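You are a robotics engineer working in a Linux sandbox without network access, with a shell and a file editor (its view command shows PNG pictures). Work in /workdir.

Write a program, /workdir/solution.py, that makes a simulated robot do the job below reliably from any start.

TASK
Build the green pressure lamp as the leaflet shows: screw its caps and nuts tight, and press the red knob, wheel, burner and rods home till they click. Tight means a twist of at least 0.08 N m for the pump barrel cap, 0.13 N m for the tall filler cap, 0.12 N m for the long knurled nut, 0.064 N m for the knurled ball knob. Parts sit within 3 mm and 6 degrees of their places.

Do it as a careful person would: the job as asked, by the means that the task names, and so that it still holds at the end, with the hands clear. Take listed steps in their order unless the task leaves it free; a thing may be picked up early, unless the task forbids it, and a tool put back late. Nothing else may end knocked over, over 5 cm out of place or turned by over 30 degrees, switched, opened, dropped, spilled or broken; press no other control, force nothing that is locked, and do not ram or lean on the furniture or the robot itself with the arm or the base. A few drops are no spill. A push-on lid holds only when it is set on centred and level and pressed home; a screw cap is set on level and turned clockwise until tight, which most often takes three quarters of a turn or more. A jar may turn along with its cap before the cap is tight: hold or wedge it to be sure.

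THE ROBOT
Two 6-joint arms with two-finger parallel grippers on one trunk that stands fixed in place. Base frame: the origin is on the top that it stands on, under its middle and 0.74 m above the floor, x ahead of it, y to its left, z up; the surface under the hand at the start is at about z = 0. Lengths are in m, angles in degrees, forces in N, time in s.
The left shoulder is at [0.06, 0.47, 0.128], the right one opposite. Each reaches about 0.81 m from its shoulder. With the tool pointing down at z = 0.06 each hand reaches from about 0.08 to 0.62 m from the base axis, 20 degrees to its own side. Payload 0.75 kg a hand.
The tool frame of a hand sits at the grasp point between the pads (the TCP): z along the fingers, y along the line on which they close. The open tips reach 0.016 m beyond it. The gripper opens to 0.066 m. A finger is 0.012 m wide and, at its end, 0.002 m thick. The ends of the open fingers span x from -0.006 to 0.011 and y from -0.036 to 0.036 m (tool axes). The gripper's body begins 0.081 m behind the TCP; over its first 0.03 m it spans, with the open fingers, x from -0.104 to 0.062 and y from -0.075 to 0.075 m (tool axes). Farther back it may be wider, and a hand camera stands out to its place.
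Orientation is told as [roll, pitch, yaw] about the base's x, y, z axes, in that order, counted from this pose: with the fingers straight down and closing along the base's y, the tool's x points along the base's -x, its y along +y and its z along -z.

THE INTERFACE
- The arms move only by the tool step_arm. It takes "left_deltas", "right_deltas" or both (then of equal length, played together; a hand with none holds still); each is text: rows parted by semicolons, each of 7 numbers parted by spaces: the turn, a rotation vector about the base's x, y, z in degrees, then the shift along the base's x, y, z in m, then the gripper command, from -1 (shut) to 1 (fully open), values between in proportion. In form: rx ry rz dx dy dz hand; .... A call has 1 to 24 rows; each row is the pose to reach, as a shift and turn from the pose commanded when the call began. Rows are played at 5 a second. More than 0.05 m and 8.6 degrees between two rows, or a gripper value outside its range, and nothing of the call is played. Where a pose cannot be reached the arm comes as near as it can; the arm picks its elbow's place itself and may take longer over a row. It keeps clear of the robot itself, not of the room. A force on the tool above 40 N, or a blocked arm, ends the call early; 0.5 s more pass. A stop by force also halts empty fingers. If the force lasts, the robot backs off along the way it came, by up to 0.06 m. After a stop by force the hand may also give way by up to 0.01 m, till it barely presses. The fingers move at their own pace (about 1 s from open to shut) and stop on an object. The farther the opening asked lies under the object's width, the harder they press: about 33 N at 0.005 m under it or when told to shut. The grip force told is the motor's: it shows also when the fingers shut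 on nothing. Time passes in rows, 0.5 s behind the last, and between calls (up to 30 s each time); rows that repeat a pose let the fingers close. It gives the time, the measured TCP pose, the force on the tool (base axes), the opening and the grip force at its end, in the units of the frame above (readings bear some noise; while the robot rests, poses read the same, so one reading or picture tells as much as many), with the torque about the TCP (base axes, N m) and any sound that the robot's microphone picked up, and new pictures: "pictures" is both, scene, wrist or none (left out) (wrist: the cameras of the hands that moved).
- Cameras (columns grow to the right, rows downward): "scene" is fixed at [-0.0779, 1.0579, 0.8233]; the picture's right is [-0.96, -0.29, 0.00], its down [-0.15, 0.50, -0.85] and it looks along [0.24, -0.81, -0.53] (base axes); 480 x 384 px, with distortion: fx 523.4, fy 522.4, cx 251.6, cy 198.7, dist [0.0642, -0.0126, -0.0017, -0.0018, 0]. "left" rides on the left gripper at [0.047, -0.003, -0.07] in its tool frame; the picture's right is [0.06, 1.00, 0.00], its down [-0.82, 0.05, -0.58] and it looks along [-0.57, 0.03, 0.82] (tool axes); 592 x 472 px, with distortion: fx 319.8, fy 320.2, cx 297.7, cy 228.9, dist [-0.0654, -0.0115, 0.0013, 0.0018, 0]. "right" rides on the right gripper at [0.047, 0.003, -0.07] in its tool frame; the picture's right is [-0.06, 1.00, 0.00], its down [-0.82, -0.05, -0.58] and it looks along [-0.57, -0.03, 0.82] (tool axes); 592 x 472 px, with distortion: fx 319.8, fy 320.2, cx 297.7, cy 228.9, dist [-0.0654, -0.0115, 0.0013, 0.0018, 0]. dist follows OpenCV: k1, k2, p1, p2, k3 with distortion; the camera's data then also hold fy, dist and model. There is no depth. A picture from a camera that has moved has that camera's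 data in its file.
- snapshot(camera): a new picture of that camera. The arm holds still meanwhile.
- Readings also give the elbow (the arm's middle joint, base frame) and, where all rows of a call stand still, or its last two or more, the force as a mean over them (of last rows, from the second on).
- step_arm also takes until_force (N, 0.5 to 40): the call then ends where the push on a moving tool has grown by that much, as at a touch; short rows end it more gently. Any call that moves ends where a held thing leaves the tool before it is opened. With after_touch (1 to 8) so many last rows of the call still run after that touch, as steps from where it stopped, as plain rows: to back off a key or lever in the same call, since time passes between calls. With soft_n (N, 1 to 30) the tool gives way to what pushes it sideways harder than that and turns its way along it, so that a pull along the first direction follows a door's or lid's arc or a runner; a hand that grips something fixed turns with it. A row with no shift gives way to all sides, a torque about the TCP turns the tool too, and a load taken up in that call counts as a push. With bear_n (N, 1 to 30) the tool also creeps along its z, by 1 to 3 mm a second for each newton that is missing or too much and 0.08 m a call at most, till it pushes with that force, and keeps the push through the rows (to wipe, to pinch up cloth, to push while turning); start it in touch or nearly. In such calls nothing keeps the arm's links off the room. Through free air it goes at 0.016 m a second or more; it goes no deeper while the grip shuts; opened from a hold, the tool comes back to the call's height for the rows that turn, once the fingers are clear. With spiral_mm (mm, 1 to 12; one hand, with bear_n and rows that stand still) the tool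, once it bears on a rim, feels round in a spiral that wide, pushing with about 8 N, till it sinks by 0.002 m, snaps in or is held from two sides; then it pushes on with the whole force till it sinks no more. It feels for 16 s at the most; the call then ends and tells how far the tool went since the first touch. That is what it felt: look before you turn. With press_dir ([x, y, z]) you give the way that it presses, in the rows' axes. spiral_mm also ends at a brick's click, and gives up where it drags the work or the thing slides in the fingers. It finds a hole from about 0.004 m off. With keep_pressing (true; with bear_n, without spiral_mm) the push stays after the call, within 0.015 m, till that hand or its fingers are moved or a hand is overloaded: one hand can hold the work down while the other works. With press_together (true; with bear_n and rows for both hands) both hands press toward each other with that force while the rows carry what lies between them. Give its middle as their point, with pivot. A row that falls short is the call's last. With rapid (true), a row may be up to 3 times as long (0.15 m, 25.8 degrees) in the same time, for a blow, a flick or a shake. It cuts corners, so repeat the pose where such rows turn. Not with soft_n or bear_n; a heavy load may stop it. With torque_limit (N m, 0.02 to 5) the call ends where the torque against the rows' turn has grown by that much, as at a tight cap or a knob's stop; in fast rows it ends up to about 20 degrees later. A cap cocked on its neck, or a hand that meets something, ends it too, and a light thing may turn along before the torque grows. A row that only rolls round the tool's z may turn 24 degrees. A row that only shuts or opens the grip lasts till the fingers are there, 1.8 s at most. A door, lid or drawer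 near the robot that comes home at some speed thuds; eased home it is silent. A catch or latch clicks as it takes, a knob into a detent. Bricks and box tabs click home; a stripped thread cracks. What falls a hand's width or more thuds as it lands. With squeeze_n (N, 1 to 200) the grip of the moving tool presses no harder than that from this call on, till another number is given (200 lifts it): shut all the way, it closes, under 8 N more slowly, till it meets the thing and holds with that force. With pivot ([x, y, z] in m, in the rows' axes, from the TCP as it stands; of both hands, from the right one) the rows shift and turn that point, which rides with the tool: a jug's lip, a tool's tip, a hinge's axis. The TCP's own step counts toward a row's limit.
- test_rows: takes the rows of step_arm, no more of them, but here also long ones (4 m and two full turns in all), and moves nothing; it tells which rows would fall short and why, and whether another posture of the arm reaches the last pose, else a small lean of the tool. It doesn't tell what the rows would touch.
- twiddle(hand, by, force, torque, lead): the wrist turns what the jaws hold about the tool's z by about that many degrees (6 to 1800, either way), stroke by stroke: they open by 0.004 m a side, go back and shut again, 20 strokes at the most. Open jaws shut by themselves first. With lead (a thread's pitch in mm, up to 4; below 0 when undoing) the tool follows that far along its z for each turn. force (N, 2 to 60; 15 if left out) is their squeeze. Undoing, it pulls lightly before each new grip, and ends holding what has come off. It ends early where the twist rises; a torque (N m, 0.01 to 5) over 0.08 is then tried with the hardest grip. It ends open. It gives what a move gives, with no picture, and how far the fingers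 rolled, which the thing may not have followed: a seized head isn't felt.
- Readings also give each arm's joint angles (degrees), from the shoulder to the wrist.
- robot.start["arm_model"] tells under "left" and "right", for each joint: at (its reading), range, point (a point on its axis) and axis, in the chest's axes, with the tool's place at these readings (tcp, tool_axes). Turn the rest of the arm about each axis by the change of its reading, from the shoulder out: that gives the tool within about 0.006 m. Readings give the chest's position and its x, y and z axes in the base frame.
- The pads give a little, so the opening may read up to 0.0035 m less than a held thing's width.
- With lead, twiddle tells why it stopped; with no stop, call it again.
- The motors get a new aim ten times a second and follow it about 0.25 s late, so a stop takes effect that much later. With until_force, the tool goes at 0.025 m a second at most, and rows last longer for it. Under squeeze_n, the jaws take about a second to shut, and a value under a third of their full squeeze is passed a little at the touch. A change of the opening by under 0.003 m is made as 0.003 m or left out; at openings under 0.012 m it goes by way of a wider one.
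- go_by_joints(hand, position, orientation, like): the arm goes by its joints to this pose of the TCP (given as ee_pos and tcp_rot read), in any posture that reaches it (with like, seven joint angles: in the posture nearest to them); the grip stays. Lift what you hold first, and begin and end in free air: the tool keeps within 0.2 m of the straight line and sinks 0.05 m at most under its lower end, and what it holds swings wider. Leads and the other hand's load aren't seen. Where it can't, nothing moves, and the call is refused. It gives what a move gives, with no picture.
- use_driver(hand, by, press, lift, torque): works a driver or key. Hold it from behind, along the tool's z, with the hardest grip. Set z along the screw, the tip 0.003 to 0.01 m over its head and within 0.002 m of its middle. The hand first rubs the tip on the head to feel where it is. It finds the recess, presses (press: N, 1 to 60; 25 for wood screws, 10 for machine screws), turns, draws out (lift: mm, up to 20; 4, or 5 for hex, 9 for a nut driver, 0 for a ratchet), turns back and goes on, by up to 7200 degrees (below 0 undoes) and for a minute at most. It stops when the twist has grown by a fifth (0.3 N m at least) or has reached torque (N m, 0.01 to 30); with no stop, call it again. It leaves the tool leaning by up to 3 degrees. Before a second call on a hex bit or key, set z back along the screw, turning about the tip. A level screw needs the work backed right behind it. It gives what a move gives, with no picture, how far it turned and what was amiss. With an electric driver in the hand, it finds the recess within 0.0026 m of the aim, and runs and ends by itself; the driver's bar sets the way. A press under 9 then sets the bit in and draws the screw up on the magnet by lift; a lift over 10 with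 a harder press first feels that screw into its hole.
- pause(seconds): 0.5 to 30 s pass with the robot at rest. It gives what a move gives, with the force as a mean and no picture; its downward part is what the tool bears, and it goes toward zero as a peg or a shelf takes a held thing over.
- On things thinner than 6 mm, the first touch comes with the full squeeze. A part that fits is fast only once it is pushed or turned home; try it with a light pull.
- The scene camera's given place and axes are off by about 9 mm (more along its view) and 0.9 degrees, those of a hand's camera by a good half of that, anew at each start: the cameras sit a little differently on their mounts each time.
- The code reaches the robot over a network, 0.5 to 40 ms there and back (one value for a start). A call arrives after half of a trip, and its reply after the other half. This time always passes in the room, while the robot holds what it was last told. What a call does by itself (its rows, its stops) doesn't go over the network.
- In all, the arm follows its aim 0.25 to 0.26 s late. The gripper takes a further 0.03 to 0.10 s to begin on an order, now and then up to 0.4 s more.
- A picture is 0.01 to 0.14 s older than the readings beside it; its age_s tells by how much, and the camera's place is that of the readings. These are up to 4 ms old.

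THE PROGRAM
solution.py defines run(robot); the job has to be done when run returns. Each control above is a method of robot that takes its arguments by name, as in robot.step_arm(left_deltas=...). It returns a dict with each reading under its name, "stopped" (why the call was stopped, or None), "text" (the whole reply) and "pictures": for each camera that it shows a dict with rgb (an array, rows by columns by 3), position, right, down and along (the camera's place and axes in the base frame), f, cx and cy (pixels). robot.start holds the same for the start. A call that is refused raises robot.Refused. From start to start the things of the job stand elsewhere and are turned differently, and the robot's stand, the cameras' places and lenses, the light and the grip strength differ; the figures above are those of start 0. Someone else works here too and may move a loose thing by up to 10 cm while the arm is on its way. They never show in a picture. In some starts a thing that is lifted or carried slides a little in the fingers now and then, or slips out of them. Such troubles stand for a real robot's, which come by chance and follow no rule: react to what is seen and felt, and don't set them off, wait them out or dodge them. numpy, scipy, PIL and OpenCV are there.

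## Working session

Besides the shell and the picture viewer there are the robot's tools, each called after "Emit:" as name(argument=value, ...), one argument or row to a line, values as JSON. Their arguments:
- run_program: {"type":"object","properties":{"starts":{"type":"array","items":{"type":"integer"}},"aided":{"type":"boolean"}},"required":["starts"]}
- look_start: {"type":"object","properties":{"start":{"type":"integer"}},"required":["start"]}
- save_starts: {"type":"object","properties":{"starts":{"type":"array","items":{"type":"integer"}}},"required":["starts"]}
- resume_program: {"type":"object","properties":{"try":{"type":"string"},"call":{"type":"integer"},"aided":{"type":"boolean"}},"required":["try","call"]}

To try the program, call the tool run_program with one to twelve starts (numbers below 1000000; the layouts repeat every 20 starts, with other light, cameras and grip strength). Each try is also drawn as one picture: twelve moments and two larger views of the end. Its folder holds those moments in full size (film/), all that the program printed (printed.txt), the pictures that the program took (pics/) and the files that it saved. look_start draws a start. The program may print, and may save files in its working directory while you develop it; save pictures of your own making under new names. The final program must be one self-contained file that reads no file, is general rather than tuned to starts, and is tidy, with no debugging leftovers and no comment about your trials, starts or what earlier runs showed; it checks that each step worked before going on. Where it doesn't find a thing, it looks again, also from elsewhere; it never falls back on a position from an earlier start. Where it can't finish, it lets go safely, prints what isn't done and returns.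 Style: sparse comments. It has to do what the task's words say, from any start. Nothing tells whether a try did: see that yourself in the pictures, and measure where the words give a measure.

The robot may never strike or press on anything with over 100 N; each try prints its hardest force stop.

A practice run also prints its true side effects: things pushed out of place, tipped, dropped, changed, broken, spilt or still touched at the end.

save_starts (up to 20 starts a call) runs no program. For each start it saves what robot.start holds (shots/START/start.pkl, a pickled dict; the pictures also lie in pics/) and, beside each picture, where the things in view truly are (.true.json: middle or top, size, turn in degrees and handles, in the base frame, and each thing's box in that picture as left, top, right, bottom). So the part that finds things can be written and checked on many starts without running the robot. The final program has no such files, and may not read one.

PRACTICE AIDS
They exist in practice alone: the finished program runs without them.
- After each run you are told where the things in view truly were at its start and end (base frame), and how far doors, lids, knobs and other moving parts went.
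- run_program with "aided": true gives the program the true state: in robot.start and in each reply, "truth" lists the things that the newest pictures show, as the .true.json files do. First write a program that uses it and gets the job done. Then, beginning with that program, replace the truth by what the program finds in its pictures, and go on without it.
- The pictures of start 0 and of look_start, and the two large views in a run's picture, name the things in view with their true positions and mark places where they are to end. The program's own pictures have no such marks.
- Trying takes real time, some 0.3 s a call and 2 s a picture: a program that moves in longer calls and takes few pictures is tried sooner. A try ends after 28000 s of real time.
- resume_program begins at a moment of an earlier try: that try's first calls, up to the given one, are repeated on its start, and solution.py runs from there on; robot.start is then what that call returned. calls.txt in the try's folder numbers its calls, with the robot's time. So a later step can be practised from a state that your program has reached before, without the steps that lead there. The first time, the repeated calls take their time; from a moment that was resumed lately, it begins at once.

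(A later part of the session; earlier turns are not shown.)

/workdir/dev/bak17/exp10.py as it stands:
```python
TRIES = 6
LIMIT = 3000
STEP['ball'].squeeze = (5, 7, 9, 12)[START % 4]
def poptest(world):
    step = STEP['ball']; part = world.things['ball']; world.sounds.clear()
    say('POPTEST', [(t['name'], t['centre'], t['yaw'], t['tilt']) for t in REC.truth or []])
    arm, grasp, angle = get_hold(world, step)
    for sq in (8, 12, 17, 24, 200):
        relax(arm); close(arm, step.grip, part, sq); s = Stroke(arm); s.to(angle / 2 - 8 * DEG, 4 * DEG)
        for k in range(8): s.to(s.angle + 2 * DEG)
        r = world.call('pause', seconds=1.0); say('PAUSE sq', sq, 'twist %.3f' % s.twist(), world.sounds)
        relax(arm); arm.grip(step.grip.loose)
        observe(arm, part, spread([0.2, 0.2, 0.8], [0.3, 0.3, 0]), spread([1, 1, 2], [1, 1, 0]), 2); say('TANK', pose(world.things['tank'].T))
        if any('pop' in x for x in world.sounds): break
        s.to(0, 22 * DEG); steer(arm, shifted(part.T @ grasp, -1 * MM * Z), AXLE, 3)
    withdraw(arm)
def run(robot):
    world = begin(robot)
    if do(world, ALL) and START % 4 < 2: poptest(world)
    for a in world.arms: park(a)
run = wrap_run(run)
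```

```bash
cd /workdir/dev; cat p4_arm.py; cat p5_world.py
```

```text
# ---------------------------------------------------------------- arms (in axes at the shoulder)

UPPER, KINK, FORE, TOOL = np.hypot(0.0595, 0.3), np.arctan2(0.0595, 0.3), 0.3, 0.1998
LIMITS = np.array([(-74, -45, 28, -140, 20, -166), (74, 66, 168, 140, 121, 166)]) * DEG
OPEN, HARD = 0.066, 200


def spins(axis, a):
    K = np.cross(np.eye(3), axis)
    return np.eye(3) + np.sin(a)[..., None, None] * K + (1 - np.cos(a))[..., None, None] * (K @ K)


def frames(t, R):
    T = np.zeros(np.broadcast_shapes(t.shape[:-1], R.shape[:-2]) + (4, 4))
    T[..., :3, :3], T[..., :3, 3], T[..., 3, 3] = R, t, 1
    return T


def chain(Q):
    """The tool's poses at the joint angles Q, with the joints' points and axes."""
    R, p, points, axes = np.eye(3), np.zeros(Q.shape[:-1] + (3,)), [], []
    links = [(0, 0, 0), (0.0595, 0, 0.3), (0, 0, FORE), (0, 0, 0), (0, 0, 0), (0, 0, TOOL)]
    for j, (axis, link) in enumerate(zip((Z, Y, Y, Z, Y, Z), links)):
        R = R @ spins(axis, Q[..., j])
        points.append(p)
        axes.append(R @ axis)
        p = p + R @ link
    return frames(p, R), np.stack(points, -2), np.stack(axes, -2)


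def jacobian(q):
    T, points, axes = chain(q)
    return T, np.c_[np.cross(axes, T[:3, 3] - points), axes].T


def angles(T):
    """The joint angles for tool poses, elbow up and wrist bent down; NaN out of reach."""
    w = T[..., :3, 3] - TOOL * T[..., :3, 2]
    far, slope = norm(w, axis=-1), np.arctan2(np.hypot(w[..., 0], w[..., 1]), w[..., 2])
    with np.errstate(invalid='ignore'):
        upper = slope - np.arccos((UPPER ** 2 + far ** 2 - FORE ** 2) / (2 * UPPER * far)) - KINK
        fore = slope + np.arccos((FORE ** 2 + far ** 2 - UPPER ** 2) / (2 * FORE * far))
    waist = np.arctan2(w[..., 1], w[..., 0])
    M = spins(Y, -fore) @ spins(Z, -waist) @ T[..., :3, :3]
    return np.stack([waist, upper, fore - upper, np.arctan2(M[..., 1, 2], M[..., 0, 2]),
                     np.arccos(M[..., 2, 2].clip(-1, 1)), np.arctan2(M[..., 2, 1], -M[..., 2, 0])], -1)


def loads(Q):
    """The lever of the hand's weight about each joint."""
    T, points, axes = chain(Q)
    return -np.cross(axes, (T[..., :3, 3] - 0.11 * T[..., :3, 2])[..., None, :] - points)[..., 2]


def read_pose(position, rpy):
    return frame(position, Rotation.from_euler('xyz', rpy, degrees=True).as_matrix() @ np.diag([-1.0, 1, -1]))


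class Arm:
    """One arm: its readings, what has been learnt of their errors, and its commands."""

    BASE, ZERO, SAG, MOUNT, DRIFT = (slice(k, k + 6) for k in range(0, 30, 6))
    WANDER = spread(0.35, 0.1)
    UNKNOWN = block_diag(spread([6, 3, 2], 0.4), np.diag([0.1, 0.8, 0.8, 3, 3, 3.5]) ** 2 * DEG ** 2,
                         np.diag([0.01, 0.6, 1.2, 2, 2, 0.01]) ** 2 * DEG ** 2, spread([6, 6, 9], 0.6), WANDER)

    def __init__(self, world, side, start):
        self.world, self.side, self.slot = world, side, None
        self.shoulder = np.array(start['arm_model'][side]['point'][1]) + np.round(start['chest position'], 3)
        self.signs = np.array([-1, 1, 1, -1, 1, -1]) if side == 'left' else np.ones(6)
        self.errors, self.wood = np.zeros(30), (4.78, 0.235, -0.415)
        self.q = self.other = None
        self.hand, self.held, self.sure = 1.0, None, False
        self.slack = self.idle = np.zeros(6)
        self.friction = np.array([(0, 0, 0.14, 0), (0, -2.7, 0.3, 1.8), (-0.35, 0, 0.5, 0),
                                  (0, -3, 0.13, 0), (-0.1, 0, 0.22, 0), (0, 0, 0.2, 0)]) * DEG
        self.doubt = np.array([np.diag([0.1, 0.3, 0.08, 0.3]), np.diag([0.3, 1, 0.3, 0.7]), np.diag([0.4, 0.5, 0.2, 0.3]),
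                               *[np.diag([0.1, 1, 0.08, 0.3])] * 3]) ** 2 * DEG ** 2
        self.fingers = [Thing('finger', FINGERS[k], parent=self) for k in (-1, 1)]
        self.body, self.forearm = Thing('hand', HAND, parent=self), Thing('forearm', FOREARM)
        self.read(start)
        self.command = chain(self.q + self.lag(self.q)[0])[0]
        camera = start['pictures'][side]
        self.mount = inv(read_pose(start[side + '_ee_pos'], start[side + '_tcp_rot'])) @ frame(
            camera['position'], np.array([camera['right'], camera['down'], camera['along']]).T)
        self.mount[:3, :3] = rot(rotvec(self.mount[:3, :3]))

    def read(self, reply):
        q = np.array(reply[self.side + '_joint angles'])[[0, 1, 3, 4, 5, 6]] * self.signs * DEG
        self.reading = shifted(read_pose(reply[self.side + '_ee_pos'], reply[self.side + '_tcp_rot']), -self.shoulder)
        T, J = jacobian(q)
        weight = np.r_[np.full(3, 1 / (0.07 * MM)), np.full(3, 1 / (0.04 * DEG))]
        J, e = J * weight[:, None], gap(self.reading, T) * weight
        q = q + np.linalg.solve(J.T @ J + np.eye(6) / (0.04 * DEG) ** 2, J.T @ e)
        self.travel = 0 if self.q is None else norm(q - self.q)
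        self.q, self.opening = q, reply[self.side + '_opening']
        self.force, self.moment = (np.array(reply[self.side + key]) for key in ('_force', '_moment'))
        for thing, k in zip(self.fingers, (-1, 1)):
            thing.local = frame(k * Y * self.opening / 2)
        self.correct(self.errors, 0)

    def state(self):
        return self.errors

    def correct(self, state, d):
        self.errors = e = state + d
        self.base = nudge(frame(self.shoulder), e[self.BASE])
        self.load = loads(self.q)
        T, self.J = jacobian(self.q + e[self.ZERO] + e[self.SAG] * self.load)
        self.T = nudge(self.base @ T, e[self.DRIFT])

    def sway(self, n):
        A, L = np.zeros((6, n)), lever(self.T[:3, 3])
        J = L @ np.kron(np.eye(2), self.base[:3, :3]) @ self.J
        A[:, self.slot] = np.c_[lever(self.base[:3, 3]), J, J * self.load, np.zeros((6, 6)), L]
        return A

    def camera(self):
        return self.T @ nudge(self.mount, self.errors[self.MOUNT])

    def camera_sway(self, n):
        A = self.sway(n)
        A[:, self.slot][:, self.MOUNT] = carry(self.T) @ lever(self.mount[:3, 3])
        return A

    def posed(self, Q):
        """The tool's true poses and the joints' points at the readings Q."""
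        T, points, _ = chain(Q + self.errors[self.ZERO] + self.errors[self.SAG] * loads(Q))
        return self.base @ T, apply(self.base, points)

    def bulk(self, q, opening):
        """The fingers, hand and forearm at a posture, as things that hide others."""
        T, joints = self.posed(q)
        fingers = [thing.at(T @ frame(k * Y * opening / 2)) for thing, k in zip(self.fingers, (-1, 1))]
        return [*fingers, self.body.at(T), self.forearm.at(frame(joints[2], swing(Z, unit(joints[3] - joints[2]))))]

    def solve(self, T):
        """The readings at which the tool truly has the poses T."""
        drift = self.errors[self.DRIFT]
        Q = angles(inv(self.base) @ frames(T[..., :3, 3] - drift[:3], rot(-drift[3:]) @ T[..., :3, :3]))
        Q = Q - self.errors[self.ZERO]
        return Q - self.errors[self.SAG] * loads(Q - self.errors[self.SAG] * loads(Q))

    def lag(self, Q):
        """How far the joints hang behind their command, and how far friction holds them either way."""
        g = loads(Q)
        a, b, c, d = self.friction.T
        return a + b * g, np.maximum(c + d * np.abs(g), 0.05 * DEG)

    def surplus(self):
        """How far the command leads the joints beyond their lag and friction."""
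        middle, play = self.lag(self.q)
        return np.nan_to_num(angles(self.command) - self.q - middle - self.slack * play)

    def learn(self, ways):
        lead = np.nan_to_num(angles(self.command) - self.q)
        for j in np.flatnonzero(ways):
            h = np.array([1, self.load[j], ways[j], ways[j] * abs(self.load[j])])
            gain = self.doubt[j] @ h / (h @ self.doubt[j] @ h + (0.25 * DEG) ** 2)
            self.friction[j] += gain * np.clip(lead[j] - h @ self.friction[j], -0.7 * DEG, 0.7 * DEG)
            self.doubt[j] -= np.outer(gain, h @ self.doubt[j])

    def send(self, poses, **options):
        """Commands the poses, one a row or more. Returns whether the arm was let through."""
        poses = self.split(poses)
        for k in range(0, len(poses), 24):
            steps = [gap(T, self.command) for T in poses[k:k + 24]]
            rows = ['%.3f %.3f %.3f %.5f %.5f %.5f %.4f' % (*d[3:] / DEG, *d[:3], self.hand) for d in steps]
            reply = self.world.call('step_arm', **{self.side + '_deltas': '; '.join(rows)}, **options)
            self.command = poses[k:k + 24][-1]
            if reply['stopped'] or 'out of reach' in reply['text']:
                self.command, self.sure, self.slack, self.idle = self.reading, False, np.zeros(6), np.zeros(6)
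                return False
        return True

    def grip(self, opening, **options):
        self.hand = 2 * np.clip(opening / OPEN, 0, 1) - 1
        self.send([self.command], **options)

    def follow(self, Q, stride=30 * MM, learn=False, pace=6.5 * DEG, **options):
        """Follows a joint path that begins where the arm is, leading each joint by its lag."""
        T = chain(Q)[0]
        turn = np.arccos(np.clip((np.einsum('nij,nij->n', T[1:, :3, :3], T[:-1, :3, :3]) - 1) / 2, -1, 1))
        cost = np.maximum(norm(np.diff(T[:, :3, 3], axis=0), axis=1) / stride, turn / pace)
        cost = np.r_[0, np.cumsum(np.maximum(cost, np.abs(np.diff(Q, axis=0)).max(1) / (9 * DEG)))]
        n = max(1, int(np.ceil(cost[-1])))
        marks = np.linspace(0, cost[-1], n + 1)
        if n > 2:
            marks = np.r_[0, marks[1] / 3, marks[1:-1], marks[-1] - marks[1] / 3, marks[-1]]
        Q = np.array([np.interp(marks, cost, column) for column in Q.T]).T
        middle, play = self.lag(Q)
        slack, stuck, run, bias, aims = self.slack, Q[0], np.zeros(6), self.surplus(), []
        for k in range(1, len(Q)):
            moved = np.abs(Q[k] - stuck) > 0.04 * DEG
            way = np.where(moved, np.sign(Q[k] - stuck), slack)
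            run = np.where(way == slack, run, 0) + (Q[k] - stuck) * moved
            slack, stuck = way, np.where(moved, Q[k], stuck)
            aims.append(Q[k] + middle[k] + slack * play[k] + bias * np.exp(-(norm(Q[k] - Q[0]) / 0.25) ** 2))
        if not self.send(chain(np.array(aims))[0], **options):
            return False
        self.slack = slack
        if learn and self.sure and norm(Q[-1] - Q[0]) > 0.25:
            self.learn(np.where(np.abs(run) > 1.5 * DEG, slack, 0))
        return True

    def split(self, poses):
        """Puts in rows wherever a step would be too long."""
        out, last = [], self.command
        for T in poses:
            d = gap(T, last)
            rolls = norm(d[:3]) + norm(np.cross(d[3:], last[:3, 2])) < 1e-6
            n = int(max(norm(d[:3]) / 0.049, norm(d[3:]) / ((23 if rolls else 8.5) * DEG))) + 1
            out += [nudge(last, d * (k + 1) / n) for k in range(n)]
            last = T
        return out

    def anchor(self):
        """Makes the commanded pose known, by giving one outright."""
        q = self.q + self.lag(self.q)[0]
        T = shifted(chain(q)[0], self.shoulder)
        rpy = Rotation.from_matrix(T[:3, :3] @ np.diag([-1.0, 1, -1])).as_euler('xyz', degrees=True)
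        try:
            self.world.call('go_by_joints', hand=self.side, position=T[:3, 3].tolist(), orientation=rpy.tolist(),
                            like=np.insert(q * self.signs / DEG, 2, 0).tolist())
        except self.world.robot.Refused:
            return
        self.command, self.sure, self.slack, self.idle = chain(q)[0], True, np.zeros(6), np.zeros(6)


# ---------------------------------------------------------------- the filter

RANDOM = np.random.default_rng(1)


def explore(J, offsets, merit, S, reach):
    """The pose change that best matches the edges, by rounds of ever finer random trials."""
    k = RANDOM.permutation(len(J))[:260]
    J, s, inverse = J[k], np.arange(-reach - 4, reach + 5), np.linalg.inv(S)
    trials = RANDOM.normal(size=(150 * reach, len(S))) @ np.linalg.cholesky(S).T
    trials[0] = 0
    for width in np.geomspace(max(reach / 7, 1.5), 1.0, 3 + reach // 8):
        table = (merit[k, None] * np.exp(-0.5 * ((s[:, None] - offsets[k, None]) / width) ** 2)).max(2)
        table[:, [0, -1]] = table.mean(1, keepdims=True) / 2
        table = np.log(1 + table / (table.mean(1, keepdims=True) + 0.1))
        at = np.clip(trials @ J.T + reach + 4.5, 0, len(s) - 1).astype(int)
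        score = table[np.arange(len(k)), at].sum(1) * min(0.5, 50 / len(k))
        score -= 0.5 * (trials @ inverse * trials).sum(1)
        best = trials[np.argsort(-score)[:40]]
        scatter = np.linalg.cholesky(np.linalg.inv(4 * inverse + J.T @ J / len(k) / (0.6 * width) ** 2))
        trials = np.r_[best, np.repeat(best, 20, 0) + RANDOM.normal(size=(800, len(S))) @ scatter.T]
    return best[0]


def match(J, offsets, merit, S, z0, d):
    """Draws the change d to the nearest edges; z0 is how far the prior's middle lies behind."""
    for sigma in np.geomspace(1.4, 0.6, 7):
        w = merit * np.exp(-0.5 * ((offsets - (J @ d)[:, None]) / sigma) ** 2)
        w = w / (w.sum(1, keepdims=True) + 0.15)
        H = (J.T * w.sum(1)) @ J / (2 * sigma) ** 2
        pull = np.linalg.solve(np.eye(len(S)) + H @ S, J.T @ (w * offsets).sum(1) / (2 * sigma) ** 2 + H @ z0)
        d = S @ pull - z0
    return d, pull, H, w.sum(1)


class World:
    """Both arms' errors and all parts' poses, in one Kalman filter that is fed with edges."""

    def __init__(self, robot):
        self.robot, self.members, self.P, self.sounds = robot, [], np.zeros((0, 0)), []
        self.troubles = Trouble, robot.Refused, ValueError, np.linalg.LinAlgError
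        self.last_seen, self.fixed, self.setbacks = {}, set(), 0
        self.arms = [Arm(self, side, robot.start) for side in ('left', 'right')]
        self.left, self.right = self.arms
        self.left.other, self.right.other = self.right, self.left
        for arm in self.arms:
            arm.correct(arm.errors, np.r_[-0.335, 0.055, np.zeros(28)])
            self.enrol(arm, arm.UNKNOWN)
        self.loosen(50, 1.5)
        self.board = Thing('board', SHAPES['board'])
        self.kit = {name: Thing(name, SHAPES[name.rstrip(' 1234')]) for name in ('tank', *PARTS)}
        self.things = {'board': self.board}

    def call(self, control, **arguments):
        reply = self.listen(getattr(self.robot, control)(**arguments))
        for arm in self.arms:
            arm.read(reply)
            keep, k = np.exp(-arm.travel / 0.6), np.arange(len(self.P))[arm.slot][arm.DRIFT]
            self.P[k] *= keep
            self.P[:, k] *= keep
            self.P[np.ix_(k, k)] += (1 - keep ** 2) * arm.WANDER
            arm.correct(np.r_[arm.errors[:-6], keep * arm.errors[-6:]], 0)
        return reply

    def listen(self, reply):
        self.sounds += re.findall(r'snap|click|pop', ' '.join(re.findall(r'(?m)^heard.*', reply['text'])))
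        return reply

    def popped(self):
        return self.sounds[-1:] == ['pop']

    def clicked(self):
        return bool(self.sounds) and not self.popped()

    def enrol(self, member, cov):
        member.slot = slice(len(self.P), len(self.P) + len(cov))
        self.members.append(member)
        self.P = block_diag(self.P, cov)

    def loosen(self, shift, turn):
        """Allows for the board having slid."""
        A = np.zeros((len(self.P), 6))
        for arm in self.arms:
            A[arm.slot][arm.BASE] = lever(-arm.base[:3, 3])
        self.P += A @ spread([shift, shift, 0], [0, 0, turn]) @ A.T

    def put(self, name, local, cov, parent=None):
        """Enters a part afresh."""
        thing = self.things[name] = self.kit[name]
        if thing.slot is None:
            self.enrol(thing, cov)
        thing.local, thing.parent = local, parent
        self.P[thing.slot], self.P[:, thing.slot] = 0, 0
        self.P[thing.slot, thing.slot] = cov
        return thing

    def lose(self, thing):
        thing.local, thing.parent = thing.T, None
        self.last_seen[thing.name] = self.things.pop(thing.name, thing).T

    def update(self, H, miss, noise):
        gain = self.P @ H.T @ np.linalg.inv(H @ self.P @ H.T + noise)
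        for member in self.members:
            member.correct(member.state(), (gain @ miss)[member.slot])
        self.P = self.P - gain @ H @ self.P

    def blur(self, thing, cov):
        self.P[thing.slot, thing.slot] += cov

    def jostle(self, shift):
        """Allows for the tank having turned and slid between its cleats, its parts on it, and the board with it."""
        tank, *parts = self.stack(self.things['tank'])
        self.blur(tank, spread([shift, shift, 0], [0, 0, shift]))
        for part in parts:
            self.blur(part, spread(0, [0, 0, 0.4 * shift * (len(part.shapes) > 1)]))
        self.loosen(0.3 * shift, 0.05 * shift)

    def save(self):
        return self.P.copy(), [member.state() for member in self.members]

    def load(self, saved):
        self.P = saved[0].copy()
        for member, state in zip(self.members, saved[1]):
            member.correct(state, np.zeros(len(self.P))[member.slot])

    def scene(self, eye):
        return [*self.things.values(), *self.left.fingers, *self.right.fingers, *eye.other.bulk(eye.other.q, 0)[2:]]

    def snap(self, arm):
        reply = self.listen(self.robot.snapshot(camera=arm.side))
        arm.view = view = View(reply['pictures'][arm.side], arm.camera(), arm.wood)
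        view.arm, view.placed = arm, True
        return view

    def stamp(self, view):
        """Notes where the camera and the hands are now thought to have been for the picture."""
        arm, other = view.arm, view.arm.other
        view.T, view.hands = arm.camera(), arm.bulk(arm.q, arm.opening)[:2] + other.bulk(other.q, other.opening)

    def stack(self, host):
        """A thing with all that stands firm on it."""
        return [host] + [t for t in self.things.values() if t.parent is host and t.firm]

    def register(self, view, things=None, need=0.43):
        """Fits the picture to what stands firm, with growing allowance for a shoved lamp and for the arm's errors."""
        things = things or [t for t in self.things.values() if t.firm]
        best = before = self.save()
        most = 0.85 * need
        for shove, doubt in ((0, 0), (6, 0), (1, 0.1), (2, 0.2), (4, 0.4), (4, 0.4), (7, 0.7)):
            self.load(before)
            self.P[view.arm.slot, view.arm.slot] += doubt ** 2 * view.arm.UNKNOWN
            self.loosen(20 * doubt, 2 * doubt)
            self.jostle(shove)
            if shove and not doubt:
                self.fit([view], self.stack(self.things['tank']))
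            share = self.fit([view], things, few=40 * (shove > 0)) - (0.1 * need + 0.1 * doubt) * (shove > 0)
            if share > most:
                best, most = self.save(), share
            if most > need or shove and best is not before:
                break
        self.load(best)
        self.stamp(view)
        return best is not before

    def fit(self, views, things, need=0.0, floor=spread(0.1, 0.1), few=0):
        """Fits the things' edges to the pictures. Returns the share that matched, counting few more that did not;
        under need, nothing changes."""
        n, before = len(self.P), self.save()
        dx, share = np.zeros(n), 0.0
        for turn in range(4):
            blocks, A, seen = [], [], []
            for view in views:
                view.T, eye = view.arm.camera(), view.arm.camera_sway(n)
                edges = Edges(view, things, self.scene(view.arm), 6.0 if len(things) > 2 else 4.0)
                seen += [(view, edges)] * (len(edges.P) > 0)
                for i in np.unique(edges.owner):
                    P, g = edges.P[edges.owner == i], edges.push[edges.owner == i]
                    blocks.append(np.c_[g, np.cross(P - P.mean(0), g)])
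                    A.append(lever(-P.mean(0)) @ (things[i].sway(n) - eye))
            if sum(len(block) for block in blocks) < 12:
                share = 0.0
                break
            J, A = block_diag(*blocks), np.vstack(A)
            S, z0 = A @ self.P @ A.T + np.kron(np.eye(len(blocks)), floor), A @ dx
            if turn == 0:
                doubt = np.percentile(np.sqrt(((J @ S) * J).sum(1)), 90)
            reach = int(np.clip(2.5 * doubt + 2.5, 3, 45))
            offsets, merit = (np.vstack(v) for v in zip(*[crossings(*pair, reach, 3 if reach < 10 else 6) for pair in seen]))
            d = np.zeros(len(S))
            if doubt > 1.3:
                near = np.linalg.inv(np.linalg.inv(S) + (turn > 0) * J.T @ J / len(J) / (0.5 * doubt) ** 2)
                d = explore(J, offsets, merit, near, reach)
            d, pull, H, hits = match(J, offsets, merit, S, z0, d)
            dx, share = self.P @ A.T @ pull, hits.sum() / (len(hits) + few)
            for member, state in zip(self.members, before[1]):
                member.correct(state, dx[member.slot])
            doubt = min(doubt, np.percentile(np.abs(J @ d), 90)) / 4
            if doubt < 0.5:
                break
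        if share <= need:
            self.load(before)
        else:
            K = self.P @ A.T
            self.P = self.P - K @ np.linalg.solve(np.eye(len(S)) + H @ S, H @ K.T)
            self.P = (self.P + self.P.T) / 2
        for view in views:
            self.stamp(view)
        self.count = [len(edges.P) for _, edges in seen]  #D
        return share
```

```bash
cd /workdir/dev; cat p7_plan.py; cat p8_survey.py
```

```text
# ---------------------------------------------------------------- planning

LEAFLET = np.array([(0.255 + 0.65 * z, y, z) for y in np.arange(-0.2, 0.221, 0.03) for z in np.arange(0, 0.25, 0.03)])
HOUSING = [(0, 0, 0.082), *itertools.product((-0.055, 0.055), (-0.055, 0.055), (0.04,))]
HAND_CLOUD = np.vstack([hull.cloud(15 * MM) for hull in HAND])
STRAIN = np.array([1.0, 1.0, 0.8, 0.5, 0.4, 0.25])
REST = np.array([-20, -15, 75, 0, 105, 0]) * DEG
WIDE = 15 * MM


def floor(P):
    """The height of the board, of the table, or of the clutter that may lie at the board's ends."""
    x, y = P[..., 0], np.abs(P[..., 1])
    return np.where(y > 0.45, 0.08, np.where((np.abs(x - 0.03) < 0.162) & (y < 0.413), BOARD_TOP * MM, 0))


def strain(Q):
    """How near the joints are to their limits, from 0 upward; infinite beyond them."""
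    room = np.nan_to_num(np.minimum(Q - LIMITS[0], LIMITS[1] - Q), nan=-1)
    stretch = 5 * np.exp(-np.abs(Q[..., 2] - LIMITS[0, 2]) / (13 * DEG))
    return np.where(room.min(-1) > 0, np.exp(-np.abs(room) / (10 * DEG)).sum(-1) + stretch, np.inf)


def between(A, B, pitch=4 * MM):
    """Poses along the straight line from A to B."""
    d = gap(B, A)
    return np.array([nudge(A, d * s) for s in np.linspace(0, 1, 2 + int(max(norm(d[:3]), 0.1 * norm(d[3:])) / pitch))])


class Room:
    """What one arm has to keep clear of, as points with radii."""

    def __init__(self, arm, skip=(), close=(), postures=()):
        """The things in close may be come near to; postures are those that the other arm is going to take."""
        self.arm, other, world = arm, arm.other, arm.world
        foot = apply(arm.base, -arm.shoulder)
        groups = [(LEAFLET, 0.02), (np.linspace(foot, foot + 0.7 * Z, 24), 0.055)]
        groups += [(apply(a.base, np.linspace((x, y, -0.1), (x, y, 0), 6)), radius)
                   for a in (arm, other) for x, y, radius in HOUSING]
        groups += [(apply(t.T, t.cloud), 0) for t in world.things.values() if t not in (*skip, *close, arm.held)]
        groups += [(apply(step.place.pose(world), world.kit[step.name].cloud), 0) for step in STEPS
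                   if step.name in world.last_seen and step.name not in world.things]
        for q in [other.q] * (other not in skip) + [q for q in postures if np.isfinite(q).all()]:
            T, joints = other.posed(q)
            groups += [(apply(T, HAND_CLOUD), 0.01), *[(apply(T @ t.local, t.cloud[::2]), 0.003) for t in other.fingers],
                       (np.linspace(joints[1:3], joints[2:4], 12).reshape(-1, 3), 0.055)]
        self.strict = sum(len(points) for points, _ in groups)
        groups += [(apply(t.T, t.cloud), 0) for t in close]
        self.points = np.vstack([points for points, _ in groups]).astype(np.float32)
        self.radii = np.concatenate([np.full(len(points), radius) for points, radius in groups])
        self.tree = cKDTree(self.points)

    def margins(self, Q, opening, load=None):
        """How far the hand and its load (points in the tool's axes) stay clear at each posture."""
        margins = np.full(len(Q), -1.0)
        valid = np.flatnonzero(np.isfinite(strain(Q)))
        for k in np.array_split(valid, len(valid) // 24 + 1) if len(valid) else ():
            margins[k] = self.measure(*self.arm.posed(Q[k]), opening, load)
        return margins

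    def measure(self, T, joints, opening, load):
        t, R = T[:, None, :3, 3], T[:, :3, :3]
        corners = np.vstack([h.corners for h in HAND] +
                            [h.corners + side * Y * opening / 2 for side in (-1, 1) for h in FINGERS[side]])
        corners = corners @ R.swapaxes(1, 2) + t
        out = corners[..., 2] - floor(corners)
        out[:, -32:] += 4 * MM * (out[:, -32:] > 1.2 * MM) * (self.strict < len(self.points))
        out = np.minimum(out.min(1), 0.04)
        out = np.minimum.reduce([out, joints[:, 2, 1] + 0.53, joints[:, 3, 2] - 0.07, 0.21 - joints[:, 3, 0]])
        near = np.flatnonzero(((self.points > corners.min((0, 1)) - 0.08) & (self.points < corners.max((0, 1)) + 0.08)).all(1))
        local = (self.points[near] - t.astype(np.float32)) @ R.astype(np.float32)
        local[..., 1] = np.abs(local[..., 1])
        pose, k = np.nonzero((np.abs(local + np.float32([0.02, 0, 0.11])) < np.float32([0.15, 0.13, 0.17])).all(2))
        p, k = local[pose, k], near[k]
        far = np.minimum.reduce([(hull.planes[:, :3] @ (p - shift).T + hull.planes[:, 3:]).max(0) - spare
                                 for hulls, shift, spare in ((HAND, 0, 3 * MM), (FINGERS[1], Y * opening / 2, 0))
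                                 for hull in hulls]) - self.radii[k]
        np.minimum.at(out, pose, far + 5 * MM * (k >= self.strict) * (far > 0.7 * MM))
        links = np.linspace(joints[:, 2], joints[:, 3], 6, axis=1)
        groups = [(links, 0.045)] + ([] if load is None else [(load @ R.swapaxes(1, 2) + t, 0)])
        for points, radius in groups:
            far, k = self.tree.query(points, distance_upper_bound=radius + 0.05)
            far = np.minimum(far - self.radii[k % len(self.radii)], points[..., 2] - floor(points))
            out = np.minimum(out, far.min(1) - radius)
        return out

    def route(self, goal, opening, wide=WIDE):
        """A clear joint path from where the arm is: two random trees grow until they meet, then corners are cut."""
        arm = self.arm
        load = None if arm.held is None else apply(arm.held.local, arm.held.outline)
        ends = np.array([arm.q, goal]).clip(LIMITS[0] + 1e-3, LIMITS[1] - 1e-3)
        tight, tips = np.maximum(self.margins(ends, opening, load), -10 * MM), arm.posed(ends)[0][:, :3, 3]
        if not (np.abs(ends[1] - goal).max() < 3 * DEG and tight[1] > -1 * MM):
            raise Trouble(f'the {arm.side} arm has no room where it is to go')

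        def leg(a, b):
            """The straight way from a toward b, as far as it is clear; near the ends it may be as tight as they are."""
            Q = np.linspace(a, b, 2 + int(norm((b - a) * [0.7, 0.7, 0.5, 0.3, 0.3, 0.12]) / 0.008))
            away = norm(arm.posed(Q)[0][:, None, :3, 3] - tips, axis=2)
            need = np.minimum((tight - 1.5 * MM + 0.25 * np.maximum(away - 2 * np.abs(tight), 0)).min(1), wide)
            for k in range(1, len(Q), 12):
                blocked = np.flatnonzero(self.margins(Q[k:k + 12], opening, load) < need[k:k + 12])
                if len(blocked):
                    return Q[:max(k + blocked[0] - 1, 1)]
            return Q

        def grow(tree, target):
            branch = min(tree, key=lambda branch: norm((branch[-1] - target) * STRAIN))
            tree.append(np.r_[branch, leg(branch[-1], target)[1:]])
            return tree[-1][-1]

        trees = [[q[None]] for q in ends]
        for n, target in enumerate([ends[1], *self.samples(ends, 500)]):
            target = grow(trees[n % 2], target)
            if np.allclose(grow(trees[1 - n % 2], target), target):
                break
        else:
            if wide == WIDE and arm.held is not None:
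                return self.route(goal, opening, 0.6 * WIDE)
            raise Trouble(f'the {arm.side} arm finds no clear way')
        path = np.r_[trees[0][-1], trees[1][-1][-2::-1]]
        for _ in range(40 * (n > 0)):
            i, j = np.sort(RANDOM.integers(-5, len(path) + 5, 2).clip(0, len(path) - 1))
            cut = leg(path[i], path[j])
            if np.allclose(cut[-1], path[j]) and len(cut) <= j - i:
                path = np.r_[path[:i], cut, path[j + 1:]]
        return path

    def samples(self, ends, count):
        """Random postures between and round the ends, ever more widely strewn."""
        wild = np.linspace(0.4, 1.5, count)[:, None]
        Q = ends[0] + RANDOM.uniform(-0.5, 1.5, (count, 1)).clip(0, 1) * (ends[1] - ends[0])
        T = self.arm.posed(Q)[0]
        T[:, :3, 3] += wild * (RANDOM.normal((0, 0, 0.1), 0.08, (count, 3)) - 0.05 * T[:, :3, 2])
        moved = self.arm.solve(T)
        Q = Q + wild * RANDOM.normal([0, -20, -5, 0, 0, 0], [20, 15, 15, 8, 15, 15], Q.shape) * DEG
        Q = np.where(np.isfinite(strain(moved))[:, None] & (RANDOM.random((count, 1)) < 0.7), moved, Q)
        return Q[np.isfinite(strain(Q))]


def travel(arm, goal, opening=None):
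    """Goes to a posture through free air. Fingers that are to open wider wait with it if they have no room yet."""
    if opening is not None and opening < arm.opening - 5 * MM:
        arm.grip(opening)
    room, widest = Room(arm), max(arm.opening, opening or 0)
    cramped = widest > arm.opening + 2 * MM and room.margins(arm.q[None], widest)[0] < 8 * MM
    path = room.route(goal, arm.opening if cramped else widest)
    path[0] = arm.q
    if opening is not None and not cramped:
        arm.hand = 2 * opening / OPEN - 1
    if not arm.follow(path, 30 * MM if arm.held is None else 24 * MM, True):
        raise Trouble(f'the {arm.side} arm was stopped on its way')
    if cramped:
        arm.grip(opening)
    if room.margins(arm.q[None], arm.opening)[0] > 6 * MM:
        arm.anchor()


def park(arm):
    travel(arm, REST * [1 if arm.side == 'left' else -1, 1, 1, 1, 1, 1], OPEN)


def line(arm, goal, stride=15 * MM):
    """Moves the tool straight to a pose."""
    Q = arm.solve(between(arm.T, goal))
    if not np.isfinite(Q).all() or np.abs(np.diff(Q, axis=0)).max() > 20 * DEG:
        raise Trouble(f'the {arm.side} arm cannot reach that far')
    if not arm.follow(Q - Q[0] + arm.q, stride):
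        raise Trouble(f'the {arm.side} arm was stopped')
    arm.idle, arm.sure = arm.surplus(), False


def withdraw(arm):
    """Draws the open hand out from between the parts, upward or back along the fingers."""
    room, back, choices = Room(arm), -arm.T[:3, 2], []
    for way, length in itertools.product((Z, unit(Z + back), back), (0.03, 0.045, 0.06, 0.08)):
        goal = shifted(arm.T, way * length)
        margins = room.margins(arm.solve(between(arm.T, goal)), arm.opening)
        choices.append((min(margins[-1], WIDE) + 5 * min(margins.min() - margins[0], 0) - 0.03 * length, goal))
    line(arm, max(choices, key=lambda choice: choice[0])[1])


def creep(arm, goal, point):
    """One small move to the goal, minding most where a point of the tool gets to, and sparing joints that would
    have to turn back. Returns whether there was anything to gain."""
    weight = 1 / np.r_[0.15 * MM, 0.15 * MM, 0.5 * MM, 0.4 * DEG, 0.4 * DEG, 0.4 * DEG]
    e = weight * gap(goal @ frame(point), arm.T @ frame(point))
    J = weight[:, None] * lever(-arm.T[:3, :3] @ point) @ np.kron(np.eye(2), arm.base[:3, :3]) @ arm.J
    least, best = e @ e - 3, None
    for free in np.array(list(itertools.product((0, 1), repeat=6))[1:]):
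        dq = np.linalg.solve((J * free).T @ (J * free) + np.eye(6) / DEG ** 2, (J * free).T @ e)
        cost = norm(J @ dq - e) ** 2 + free @ ((np.sign(dq) != arm.slack) * [2, 30, 15, 2, 3, 1] + 0.2)
        if cost < least:
            least, best = cost, dq
    say('     creep', e / weight / np.r_[[MM] * 3, [DEG] * 3], None if best is None else best / DEG, arm.slack, arm.force)  #D
    if best is not None and not arm.follow(np.array([arm.q, arm.q + best]), 4 * MM):
        raise Trouble(f'the {arm.side} arm was stopped')
    return best is not None


def above(arm, goal, point):
    return apply(arm.T, point)[2] - apply(goal, point)[2]


def steer(arm, goal, point, steps=4, spare=1.2 * MM):
    """Creeps to the goal; the tool may stay under it by spare."""
    for _ in range(steps):
        height = above(arm, goal, point)
        if not creep(arm, shifted(goal, np.clip(height, -spare, 0) * Z), point):
            break


def lower(arm, goal, point):
    """Creeps down the upright line to the goal, or until the tool meets something; returns how far it fell short."""
    calm = max(arm.force[2], 3.0)
    for k in range(60):
        height = above(arm, goal, point)
        stride = min(height, 2.5 * MM) if height < 9 * MM or k < 2 else min(height - 6.5 * MM, 10 * MM)
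        if height < 0.7 * MM or not creep(arm, shifted(goal, (height - stride) * Z), point):
            break
        if height - above(arm, goal, point) > 0.7 * stride:
            calm = min(max(arm.force[2], 2.0), calm + 1.5)
        if arm.force[2] > calm + 6:
            break
    return above(arm, goal, point)


def sights(arm, target, distances, slopes):
    """Postures from which the camera sees the target clear of the fingers, with each one's line of sight."""
    grid = itertools.product(np.arange(0, 360, 15.0), slopes, (0, -35, 35, -70, 70, -110, 110), distances)
    way, slope, roll, far = (np.array(list(grid)) * [DEG, DEG, DEG, 1]).T
    V = spins(Z, way) @ spins(Y, np.pi / 2 + slope)
    R = V @ spins(Z, roll) @ rot(Y * 17 * DEG)
    Q = arm.solve(frames(target - far[:, None] * V[:, :, 2] - R @ arm.mount[:3, 3], R))
    k = np.isfinite(strain(Q))
    return Q[k], V[k, :, 2], far[k], roll[k]


def visit(arm, Q, cost, suits=None):
    """Goes to the cheapest of the postures Q that is clear and suits."""
    room = Room(arm)
    order = np.argsort(cost + 0.6 * strain(Q) + 0.15 * norm((Q - arm.q) * STRAIN, axis=1))[:1200]
    for k in np.array_split(order, len(order) // 24 + 1):
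        for i in k[room.margins(Q[k], OPEN) > WIDE + 8 * MM]:
            if suits is None or suits(i):
                return travel(arm, Q[i], OPEN)
    raise Trouble(f'the {arm.side} arm finds no place to look from')


def aim(arm, target, way, slope, far):
    """Points the camera at the target, as nearly as it can along that heading and slope (degrees)."""
    Q, lines, distance, roll = sights(arm, target, far * np.array([0.85, 1, 1.2]), slope + np.array([-24, -12, 0, 10]))
    wish = heading(way * DEG) * np.cos(slope * DEG) - Z * np.sin(slope * DEG)
    visit(arm, Q, 2 * norm(lines - wish, axis=1) + 2 * np.abs(distance / far - 1) + 0.3 * np.abs(roll))


# ---------------------------------------------------------------- looking round

SURVEY = [('left', (-30, 170), -30, 65), ('left', (0, 260), -80, 55), ('left', (-150, -40), -80, 55),
          ('right', (-140, -110), 70, 65), ('right', (-160, -240), 100, 70), ('right', (-20, -150), 100, 65),
          ('right', (40, -160), 30, 62), ('right', (110, -300), 0, 58), ('right', (-30, -320), 20, 70),
          ('right', (-50, -320), -40, 60), ('right', (40, -350), -50, 65)]


def look(arm):
    """Takes a picture and places it by what stands firm."""
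    view = arm.world.snap(arm)
    view.placed = arm.world.register(view)
    return view


def get_bearings(world):
    tank, views = world.put('tank', spot(0, 0, BOARD_TOP), spread([0.7, 0.7, 0.1], [0.1, 0.1, 1])), []
    for arm, side in ((world.left, 1), (world.right, -1)):
        for way, slope in ((-60, 55), (-40, 62), (-80, 50), (-55, 68)):
            aim(arm, np.array([0, 0.04 * side, 0.06]), way * side, slope, 0.3)
            view = world.snap(arm)
            any(world.fit([view], arm.fingers, 0.6, spread(0.3, 0.3)) > 0.6 for _ in range(3))
            before = world.save()
            lock(world, view, 100)
            if world.register(view, [world.board, tank], 0.47):
                views.append(view)
                arm.wood = view.wood
                break
            world.load(before)
        else:
            raise Trouble('the tank is not to be seen')
    return views


def survey(world):
    """Finds the board, both arms' errors and the parts."""
    views = get_bearings(world)
    for name, T in HOMES.items():
        if name not in ZONES:
            world.put(name, T, spread([0.7, 0.7, 0.1], [0.5, 0.5, 1]))
    for side, at, way, slope in SURVEY:
        arm = getattr(world, side)
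        aim(arm, np.r_[at, 15] * MM, way, slope, 0.3)
        views.append(look(arm))
    for _ in range(2):
        find(world, {name: zone for name, zone in ZONES.items() if name not in world.things}, views)


def review(world):
    """Looks at the lamp afresh from both sides, in case it has been turned."""
    tank, views = world.things['tank'], []
    for arm, side in ((world.left, 1), (world.right, -1)):
        aim(arm, np.array([0, 0.03 * side, 0.08]), -70 * side, 36, 0.28)
        views.append(look(arm))
    if spin(views, tank, 180):
        world.jostle(3)
        for view in views:
            world.register(view)


def by_nearness(world, point):
    return sorted(world.arms, key=lambda arm: norm(arm.base[:2, 3] - point[:2]))


def seek(world, step):
    """Looks for a part on the lamp if it was lost there, then under where it was seen last, and then ever farther off."""
    name, seat, views = step.name, step.place.pose(world), []
    last = world.last_seen.get(name, frame(np.r_[np.mean(ZONES.get(name, np.zeros((2, 2))), 0) * MM, 0]))
    start = last[:2, 3] / MM
    tiles = sorted(itertools.product((-220, -20, 110), range(-400, 401, 200)), key=lambda at: norm(at - start))
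    stops = [(np.r_[start, 15], 130, [last]), *[(np.r_[at, 15], 110, []) for at in tiles]]
    if norm(start - seat[:2, 3] / MM) < 40:
        stops.insert(0, (apply(seat, world.kit[name].middle) / MM, 55,
                         [last, *[shifted(seat, h * Z) for h in np.arange(0, step.place.lift(world), 7 * MM)]]))
    for at, half, likely in stops:
        for turn in (-50, 50, 0):
            for arm in by_nearness(world, at * MM):
                out = at * MM - arm.base[:3, 3]
                with contextlib.suppress(Trouble):
                    aim(arm, at * MM, np.arctan2(out[1], out[0]) / DEG + turn, 62 if at[2] < 50 else 45, 0.28)
                    views.append(look(arm))
                    break
        find(world, {name: np.minimum(at[:2] + [[-half], [half]], (200, 520))}, views[-6:], True, likely)
        with contextlib.suppress(Trouble):
            if name in world.things:
                return inspect(world, world.things[name])
    world.last_seen[name] = last
    raise Trouble(f'the {name} is nowhere to be seen')


def wide_hole(view, part, known, height):
    """The evidence that the nut's end at this height has the wide hole, not the narrow one; 0 where it is unseen."""
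    P = apply(part.T, [r * MM * heading(a) + height * Z for r in (4.7, 8.2) for a in np.arange(12) * np.pi / 6])
    eye, uv = view.T[:3, 3], view.project(P)
    seen = view.within(uv) & (cast([part, *known, *view.hands], eye, unit(P - eye))[0] > norm(P - eye, axis=1) - 0.5 * MM)
    inner, outer = view.tones(view.sample(view.rgb, uv[None])[0])[:, 0].reshape(2, -1)
    return (unit(eye - P[0]) @ part.T[:3, 2]) ** 2 * (ramp(outer - inner, 0.1, 0.6) * seen.reshape(2, -1).all(0)).mean()


def which_way(part, views, known):
    """Fits a part to the pictures, also end over end, and the ball every way round.
    Gives the best pose, its match and whether it is clearly the best."""
    R, middle = part.T[:3, :3], apply(part.T, part.middle)
    turns = attitudes(part, True) if part.name == 'ball' else [R, R @ rot(X * np.pi)][:2 - (part.name in LARGE)]
    ghosts = [part.at(frame(middle - R @ part.middle, R)) for R in turns]
    shares, counts = np.array([polish(ghost, views, known, spread(2, 5)) for ghost in ghosts]).T
    axes = np.array([ghost.T[:3, 2] for ghost in ghosts])
    merits = (shares - 0.3) * counts / max(counts.mean(), 1) + 0.03 * axes[:, 2]
    if part.name == 'nut':
        merits += [sum(wide_hole(view, ghost, known, 0) - wide_hole(view, ghost, known, 2 * part.middle[2])
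                       for view in views) for ghost in ghosts]
    k = merits.argmax()
    lead = merits[k] - merits[axes @ axes[k] < 0.7].max(initial=-9)
    say('  inspect', part.name, shares[:2], counts[:2], merits[:2], 'best %.2f lead %.2f' % (shares[k], lead), pose(ghosts[k].T))  #D
    return ghosts[k].T, shares.max(), lead >= {'nut': 0.5, 'ball': 0.06}.get(part.name, 0)


def inspect(world, part):
    """Looks closely at a part from two sides or more, and makes out which end is which."""
    views, axis, known = [], part.T[:3, 2], [t for t in world.things.values() if t is not part]
    points = apply(part.T, part.cloud)
    part.local = shifted(part.local, max((floor(points) - points[:, 2]).max(), 0) * Z)
    middle, outline = apply(part.T, part.middle), apply(part.T, part.outline)

    def suits(i):
        eye = middle - far[i] * lines[i]
        return (cast(known, eye, unit(outline - eye))[0] > norm(outline - eye, axis=1) - 2 * MM).mean() > clear

    for clear, arm in itertools.product((0.85, 0.85, 0.5, 0.1), by_nearness(world, middle)):
        Q, lines, far, roll = sights(arm, middle, np.array([0.13, 0.18, 0.24]) + part.sizes.max(), (28, 40, 52, 64))
        cost = 4 * np.abs(np.abs(lines @ axis) - 0.72) + 6 * far + 0.2 * np.abs(roll)
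        for view in views:
            cost += 5 * np.maximum(lines @ unit(middle - view.T[:3, 3]) - 0.6, 0)
        with contextlib.suppress(Trouble):
            visit(arm, Q, cost, suits)
            views.append(look(arm))
        T, share, certain = which_way(part, views, known)
        if len(views) > 1 and (certain or share < enough(part) - 0.08):
            break
    if share < enough(part) - 0.08:
        world.lose(part)
        raise Trouble(f'the {part.name} is not where it was')
    host = world.things['tank'] if middle[2] > 0.07 else world.board
    if len(part.shapes) == 1 and abs(T[2, 2]) < 0.9:
        T = T @ spot(0, 0, 0, np.arctan2(T[2, 1], T[2, 0]) / DEG)
    world.put(part.name, inv(host.T) @ T, spread(0.7, 1.5), host).firm = True
    if len(part.shapes) > 1:
        spin(views, part, 180)
```

```bash
cd /workdir/dev; cat /tmp/seg; R=020 /tmp/seg 124 "rod 1" | grep -v creep | cut -c1-200 | head -60; grep -n "BOSSES" p*.py; cat exp10.py | head -60
```

```text
#!/bin/bash
awk -v a="STEP $2\$" '$0~a{f=1;next} /STEP /{f=0} f' /workdir/runs/${R:-013}_start$1/out.txt
1285/1235   plan rod 1 left to tank (-42.0 42.0 114.0|0.0 0.0 0.0) cost 2.1 = 0.7 + 1.4 lean 30 turn 270>285 [-57.  23.  66. -16.  63.  28.] total 3.3
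1285/1235   watch 55 best 2.27 own 0.14 far 0.26 slope 38
1291/1247   fit l1291 22 0.59 [1591] cam 0.4 
1291/1247   fit l1291 ['rod 1'] 0.78 [106] cam 0.0 
1293/1248   fit l1293 22 0.60 [1548] cam 0.1 
1293/1248   fit l1293 ['rod 1'] 0.79 [153] cam 0.0 
1302/1255    at grasp (1.4 -1.0 2.6|0.4 -0.3 -0.2)
1303/1256    gripped opening 6.0 [2.7 0.5 4.4]
1306/1258   fit r1305 21 0.58 [1284] cam 0.4 
1306/1258   fit l1306 21 0.60 [1322] cam 0.3 
1306/1258   fit r1305 ['finger', 'finger'] 0.61 [46] cam 0.0 
1306/1258   fit r1305l1306 ['rod 1'] 0.80 [32, 157] cam 0.0 rod 1 0.9
1306/1258    observe rod 1 True (4.2 384.8 59.1|0.1 0.1 0.1) local (37.2 0.0 70.4|-109.8 -110.5 29.8)
1310/1263   fit r1309 21 0.59 [1232] cam 0.1 
1310/1263   fit l1310 21 0.58 [787] cam 0.2 
1310/1263   fit r1309 ['finger', 'finger'] 0.50 [82] cam 0.1 
1310/1263   fit r1309l1310 ['rod 1'] 0.68 [53, 157] cam 0.0 rod 1 0.7
1310/1263    observe rod 1 True (-37.7 44.2 151.3|0.6 0.5 9.0) local (37.6 -0.2 69.8|-109.8 -110.6 29.6)
1315/1266   fit r1314 21 0.59 [1206] cam 0.1 
1315/1266   fit l1315 21 0.57 [774] cam 0.2 
1315/1266   fit r1314 ['finger', 'finger'] 0.49 [84] cam 0.0 
1315/1266   fit r1314l1315 ['rod 1'] 0.67 [53, 158] cam 0.0 
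1315/1266    observe rod 1 True (-37.9 39.5 144.2|-0.2 0.1 9.1) local (37.7 -0.1 69.8|-109.8 -110.6 29.7)
1320/1268   fit r1319 21 0.59 [1173] cam 0.1 
1320/1268   fit l1320 21 0.55 [783] cam 0.2 
1320/1268   fit r1319 ['finger', 'finger'] 0.51 [86] cam 0.0 
1320/1268   fit r1319l1320 ['rod 1'] 0.67 [50, 158] cam 0.0 
1320/1268    observe rod 1 True (-37.0 38.6 136.4|-0.0 0.2 9.0) local (37.5 -0.1 69.7|-109.9 -110.7 29.5)
1324/1271    gate 0 (-37.3 38.9 136.2|-0.2 0.8 9.1) off [ 0.5  -1.03  1.14]
1329/1275    down (-37.2 37.5 126.0|-0.5 0.6 8.8) short -0.3 [ 3.9 -7.5 10.7]
1331/1275   fit r1330 21 0.58 [1106] cam 0.0 
1331/1275   fit l1331 21 0.54 [805] cam 0.1 
1331/1275   fit r1330 ['finger', 'finger'] 0.49 [88] cam 0.0 
1331/1275   fit r1330l1331 ['rod 1'] 0.68 [39, 136] cam 0.0 rod 1 1.8
1331/1275    observe rod 1 True (-37.4 39.2 126.1|0.7 0.8 8.8) local (39.0 -0.1 68.6|-109.2 -109.9 30.5)
1336/1279   fit r1335 21 0.58 [1252] cam 0.1 
1336/1279   fit l1336 21 0.59 [874] cam 0.3 
1336/1279   fit r1335l1336 ['rod 1'] 0.64 [79, 132] cam 0.0 
1336/1279    observe rod 1 True (-37.4 39.7 126.4|-0.4 -0.1 9.1) local (-42.8 40.3 114.1|-0.4 -0.2 15.1)
1339/1283   fit r1339 21 0.52 [1329] cam 0.7 
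1339/1283   inspect rod 1 [0.72 0.56] [118. 107.] [0.47 0.22] best 0.72 lead 0.25 (-38.3 39.5 125.8|-0.9 0.9 9.1)
1342/1286   fit l1342 21 0.57 [1107] cam 0.4 
1342/1286   inspect rod 1 [0.68 0.55] [247. 204.] [0.45 0.19] best 0.68 lead 0.25 (-37.7 40.2 126.3|-0.2 0.0 9.1)
1342/1286   plan rod 1 right to tank (42.0 -42.0 114.0|0.0 0.0 0.0) cost 1.8 = 1.1 + 0.6 lean 20 turn 15>75 [ 39.  10.  83.  15.  69. -32.] total 1.8
1342/1286   watch 57 best 2.46 own 0.32 far 0.20 slope 14
1348/1298   fit r1348 22 0.53 [1060] cam 0.6 
1348/1298   fit r1348 ['rod 1'] 0.59 [119] cam 0.0 
1348/1298   fit r1348 ['rod 1'] 0.59 [119] cam 0.0 
1348/1298   fit r1348 ['rod 1'] 0.55 [119] cam 0.0 
1350/1299   fit r1350 22 0.53 [1104] cam 0.2 
1350/1299   fit r1350 ['rod 1'] 0.67 [143] cam 0.0 
1360/1307    at grasp (0.4 -0.2 1.9|-0.8 -0.3 0.0)
1361/1308    gripped opening 5.7 [5.  8.9 3.8]
1364/1310   fit l1363 21 0.49 [1115] cam 0.8 
1364/1310   fit r1364 21 0.52 [994] cam 0.6 
1364/1310   fit l1363 ['finger', 'finger'] 0.00 [] cam 0.0 
1364/1310   fit l1363r1364 ['rod 1'] 0.68 [126] cam 0.0 rod 1 1.2
1364/1310    observe rod 1 True (-37.6 41.4 170.8|0.5 0.4 8.8) local (26.3 -0.6 75.8|21.1 -158.8 -4.3)
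1368/1315   fit l1367 21 0.49 [1119] cam 0.1 
1368/1315   fit r1368 21 0.56 [798] cam 0.4 
p2_models.py:7:BOSSES = [(sx * $bo_d, sy * $bo_d) for sx, sy in ((1, -1), (-1, -1), (1, 1), (-1, 1))]
p2_models.py:49:                for at in BOSSES]],
p2_models.py:68:                           ($rg_Ri, 0)], holes=[(*at, $rg_r) for at in BOSSES]),
p2_models.py:69:             *[bore(MATT, $rg_r, $rg_t, *at) for at in BOSSES]],
p9_grasp.py:102:      for k, at in enumerate(BOSSES)],
TRIES = 7
LIMIT = 3200
def run(robot):
    world = begin(robot)
    for names in (ALL[:6], ALL[6:16], ALL[16:19], ALL[19:]):
        if not do(world, names): break
        if names[-1] != 'ball' and START % 2:
            tank = world.things['tank']; say('STEP review')
            try:
                before = tank.local; review(world); say('REVIEW', names[-1], pose(before), pose(tank.local))
                if norm(gap(before, tank.local)[3:]) > 4 * DEG: tank.local = before
            except world.troubles as e: say('REVIEW failed', e)
    for a in world.arms: park(a)
run = wrap_run(run)
```

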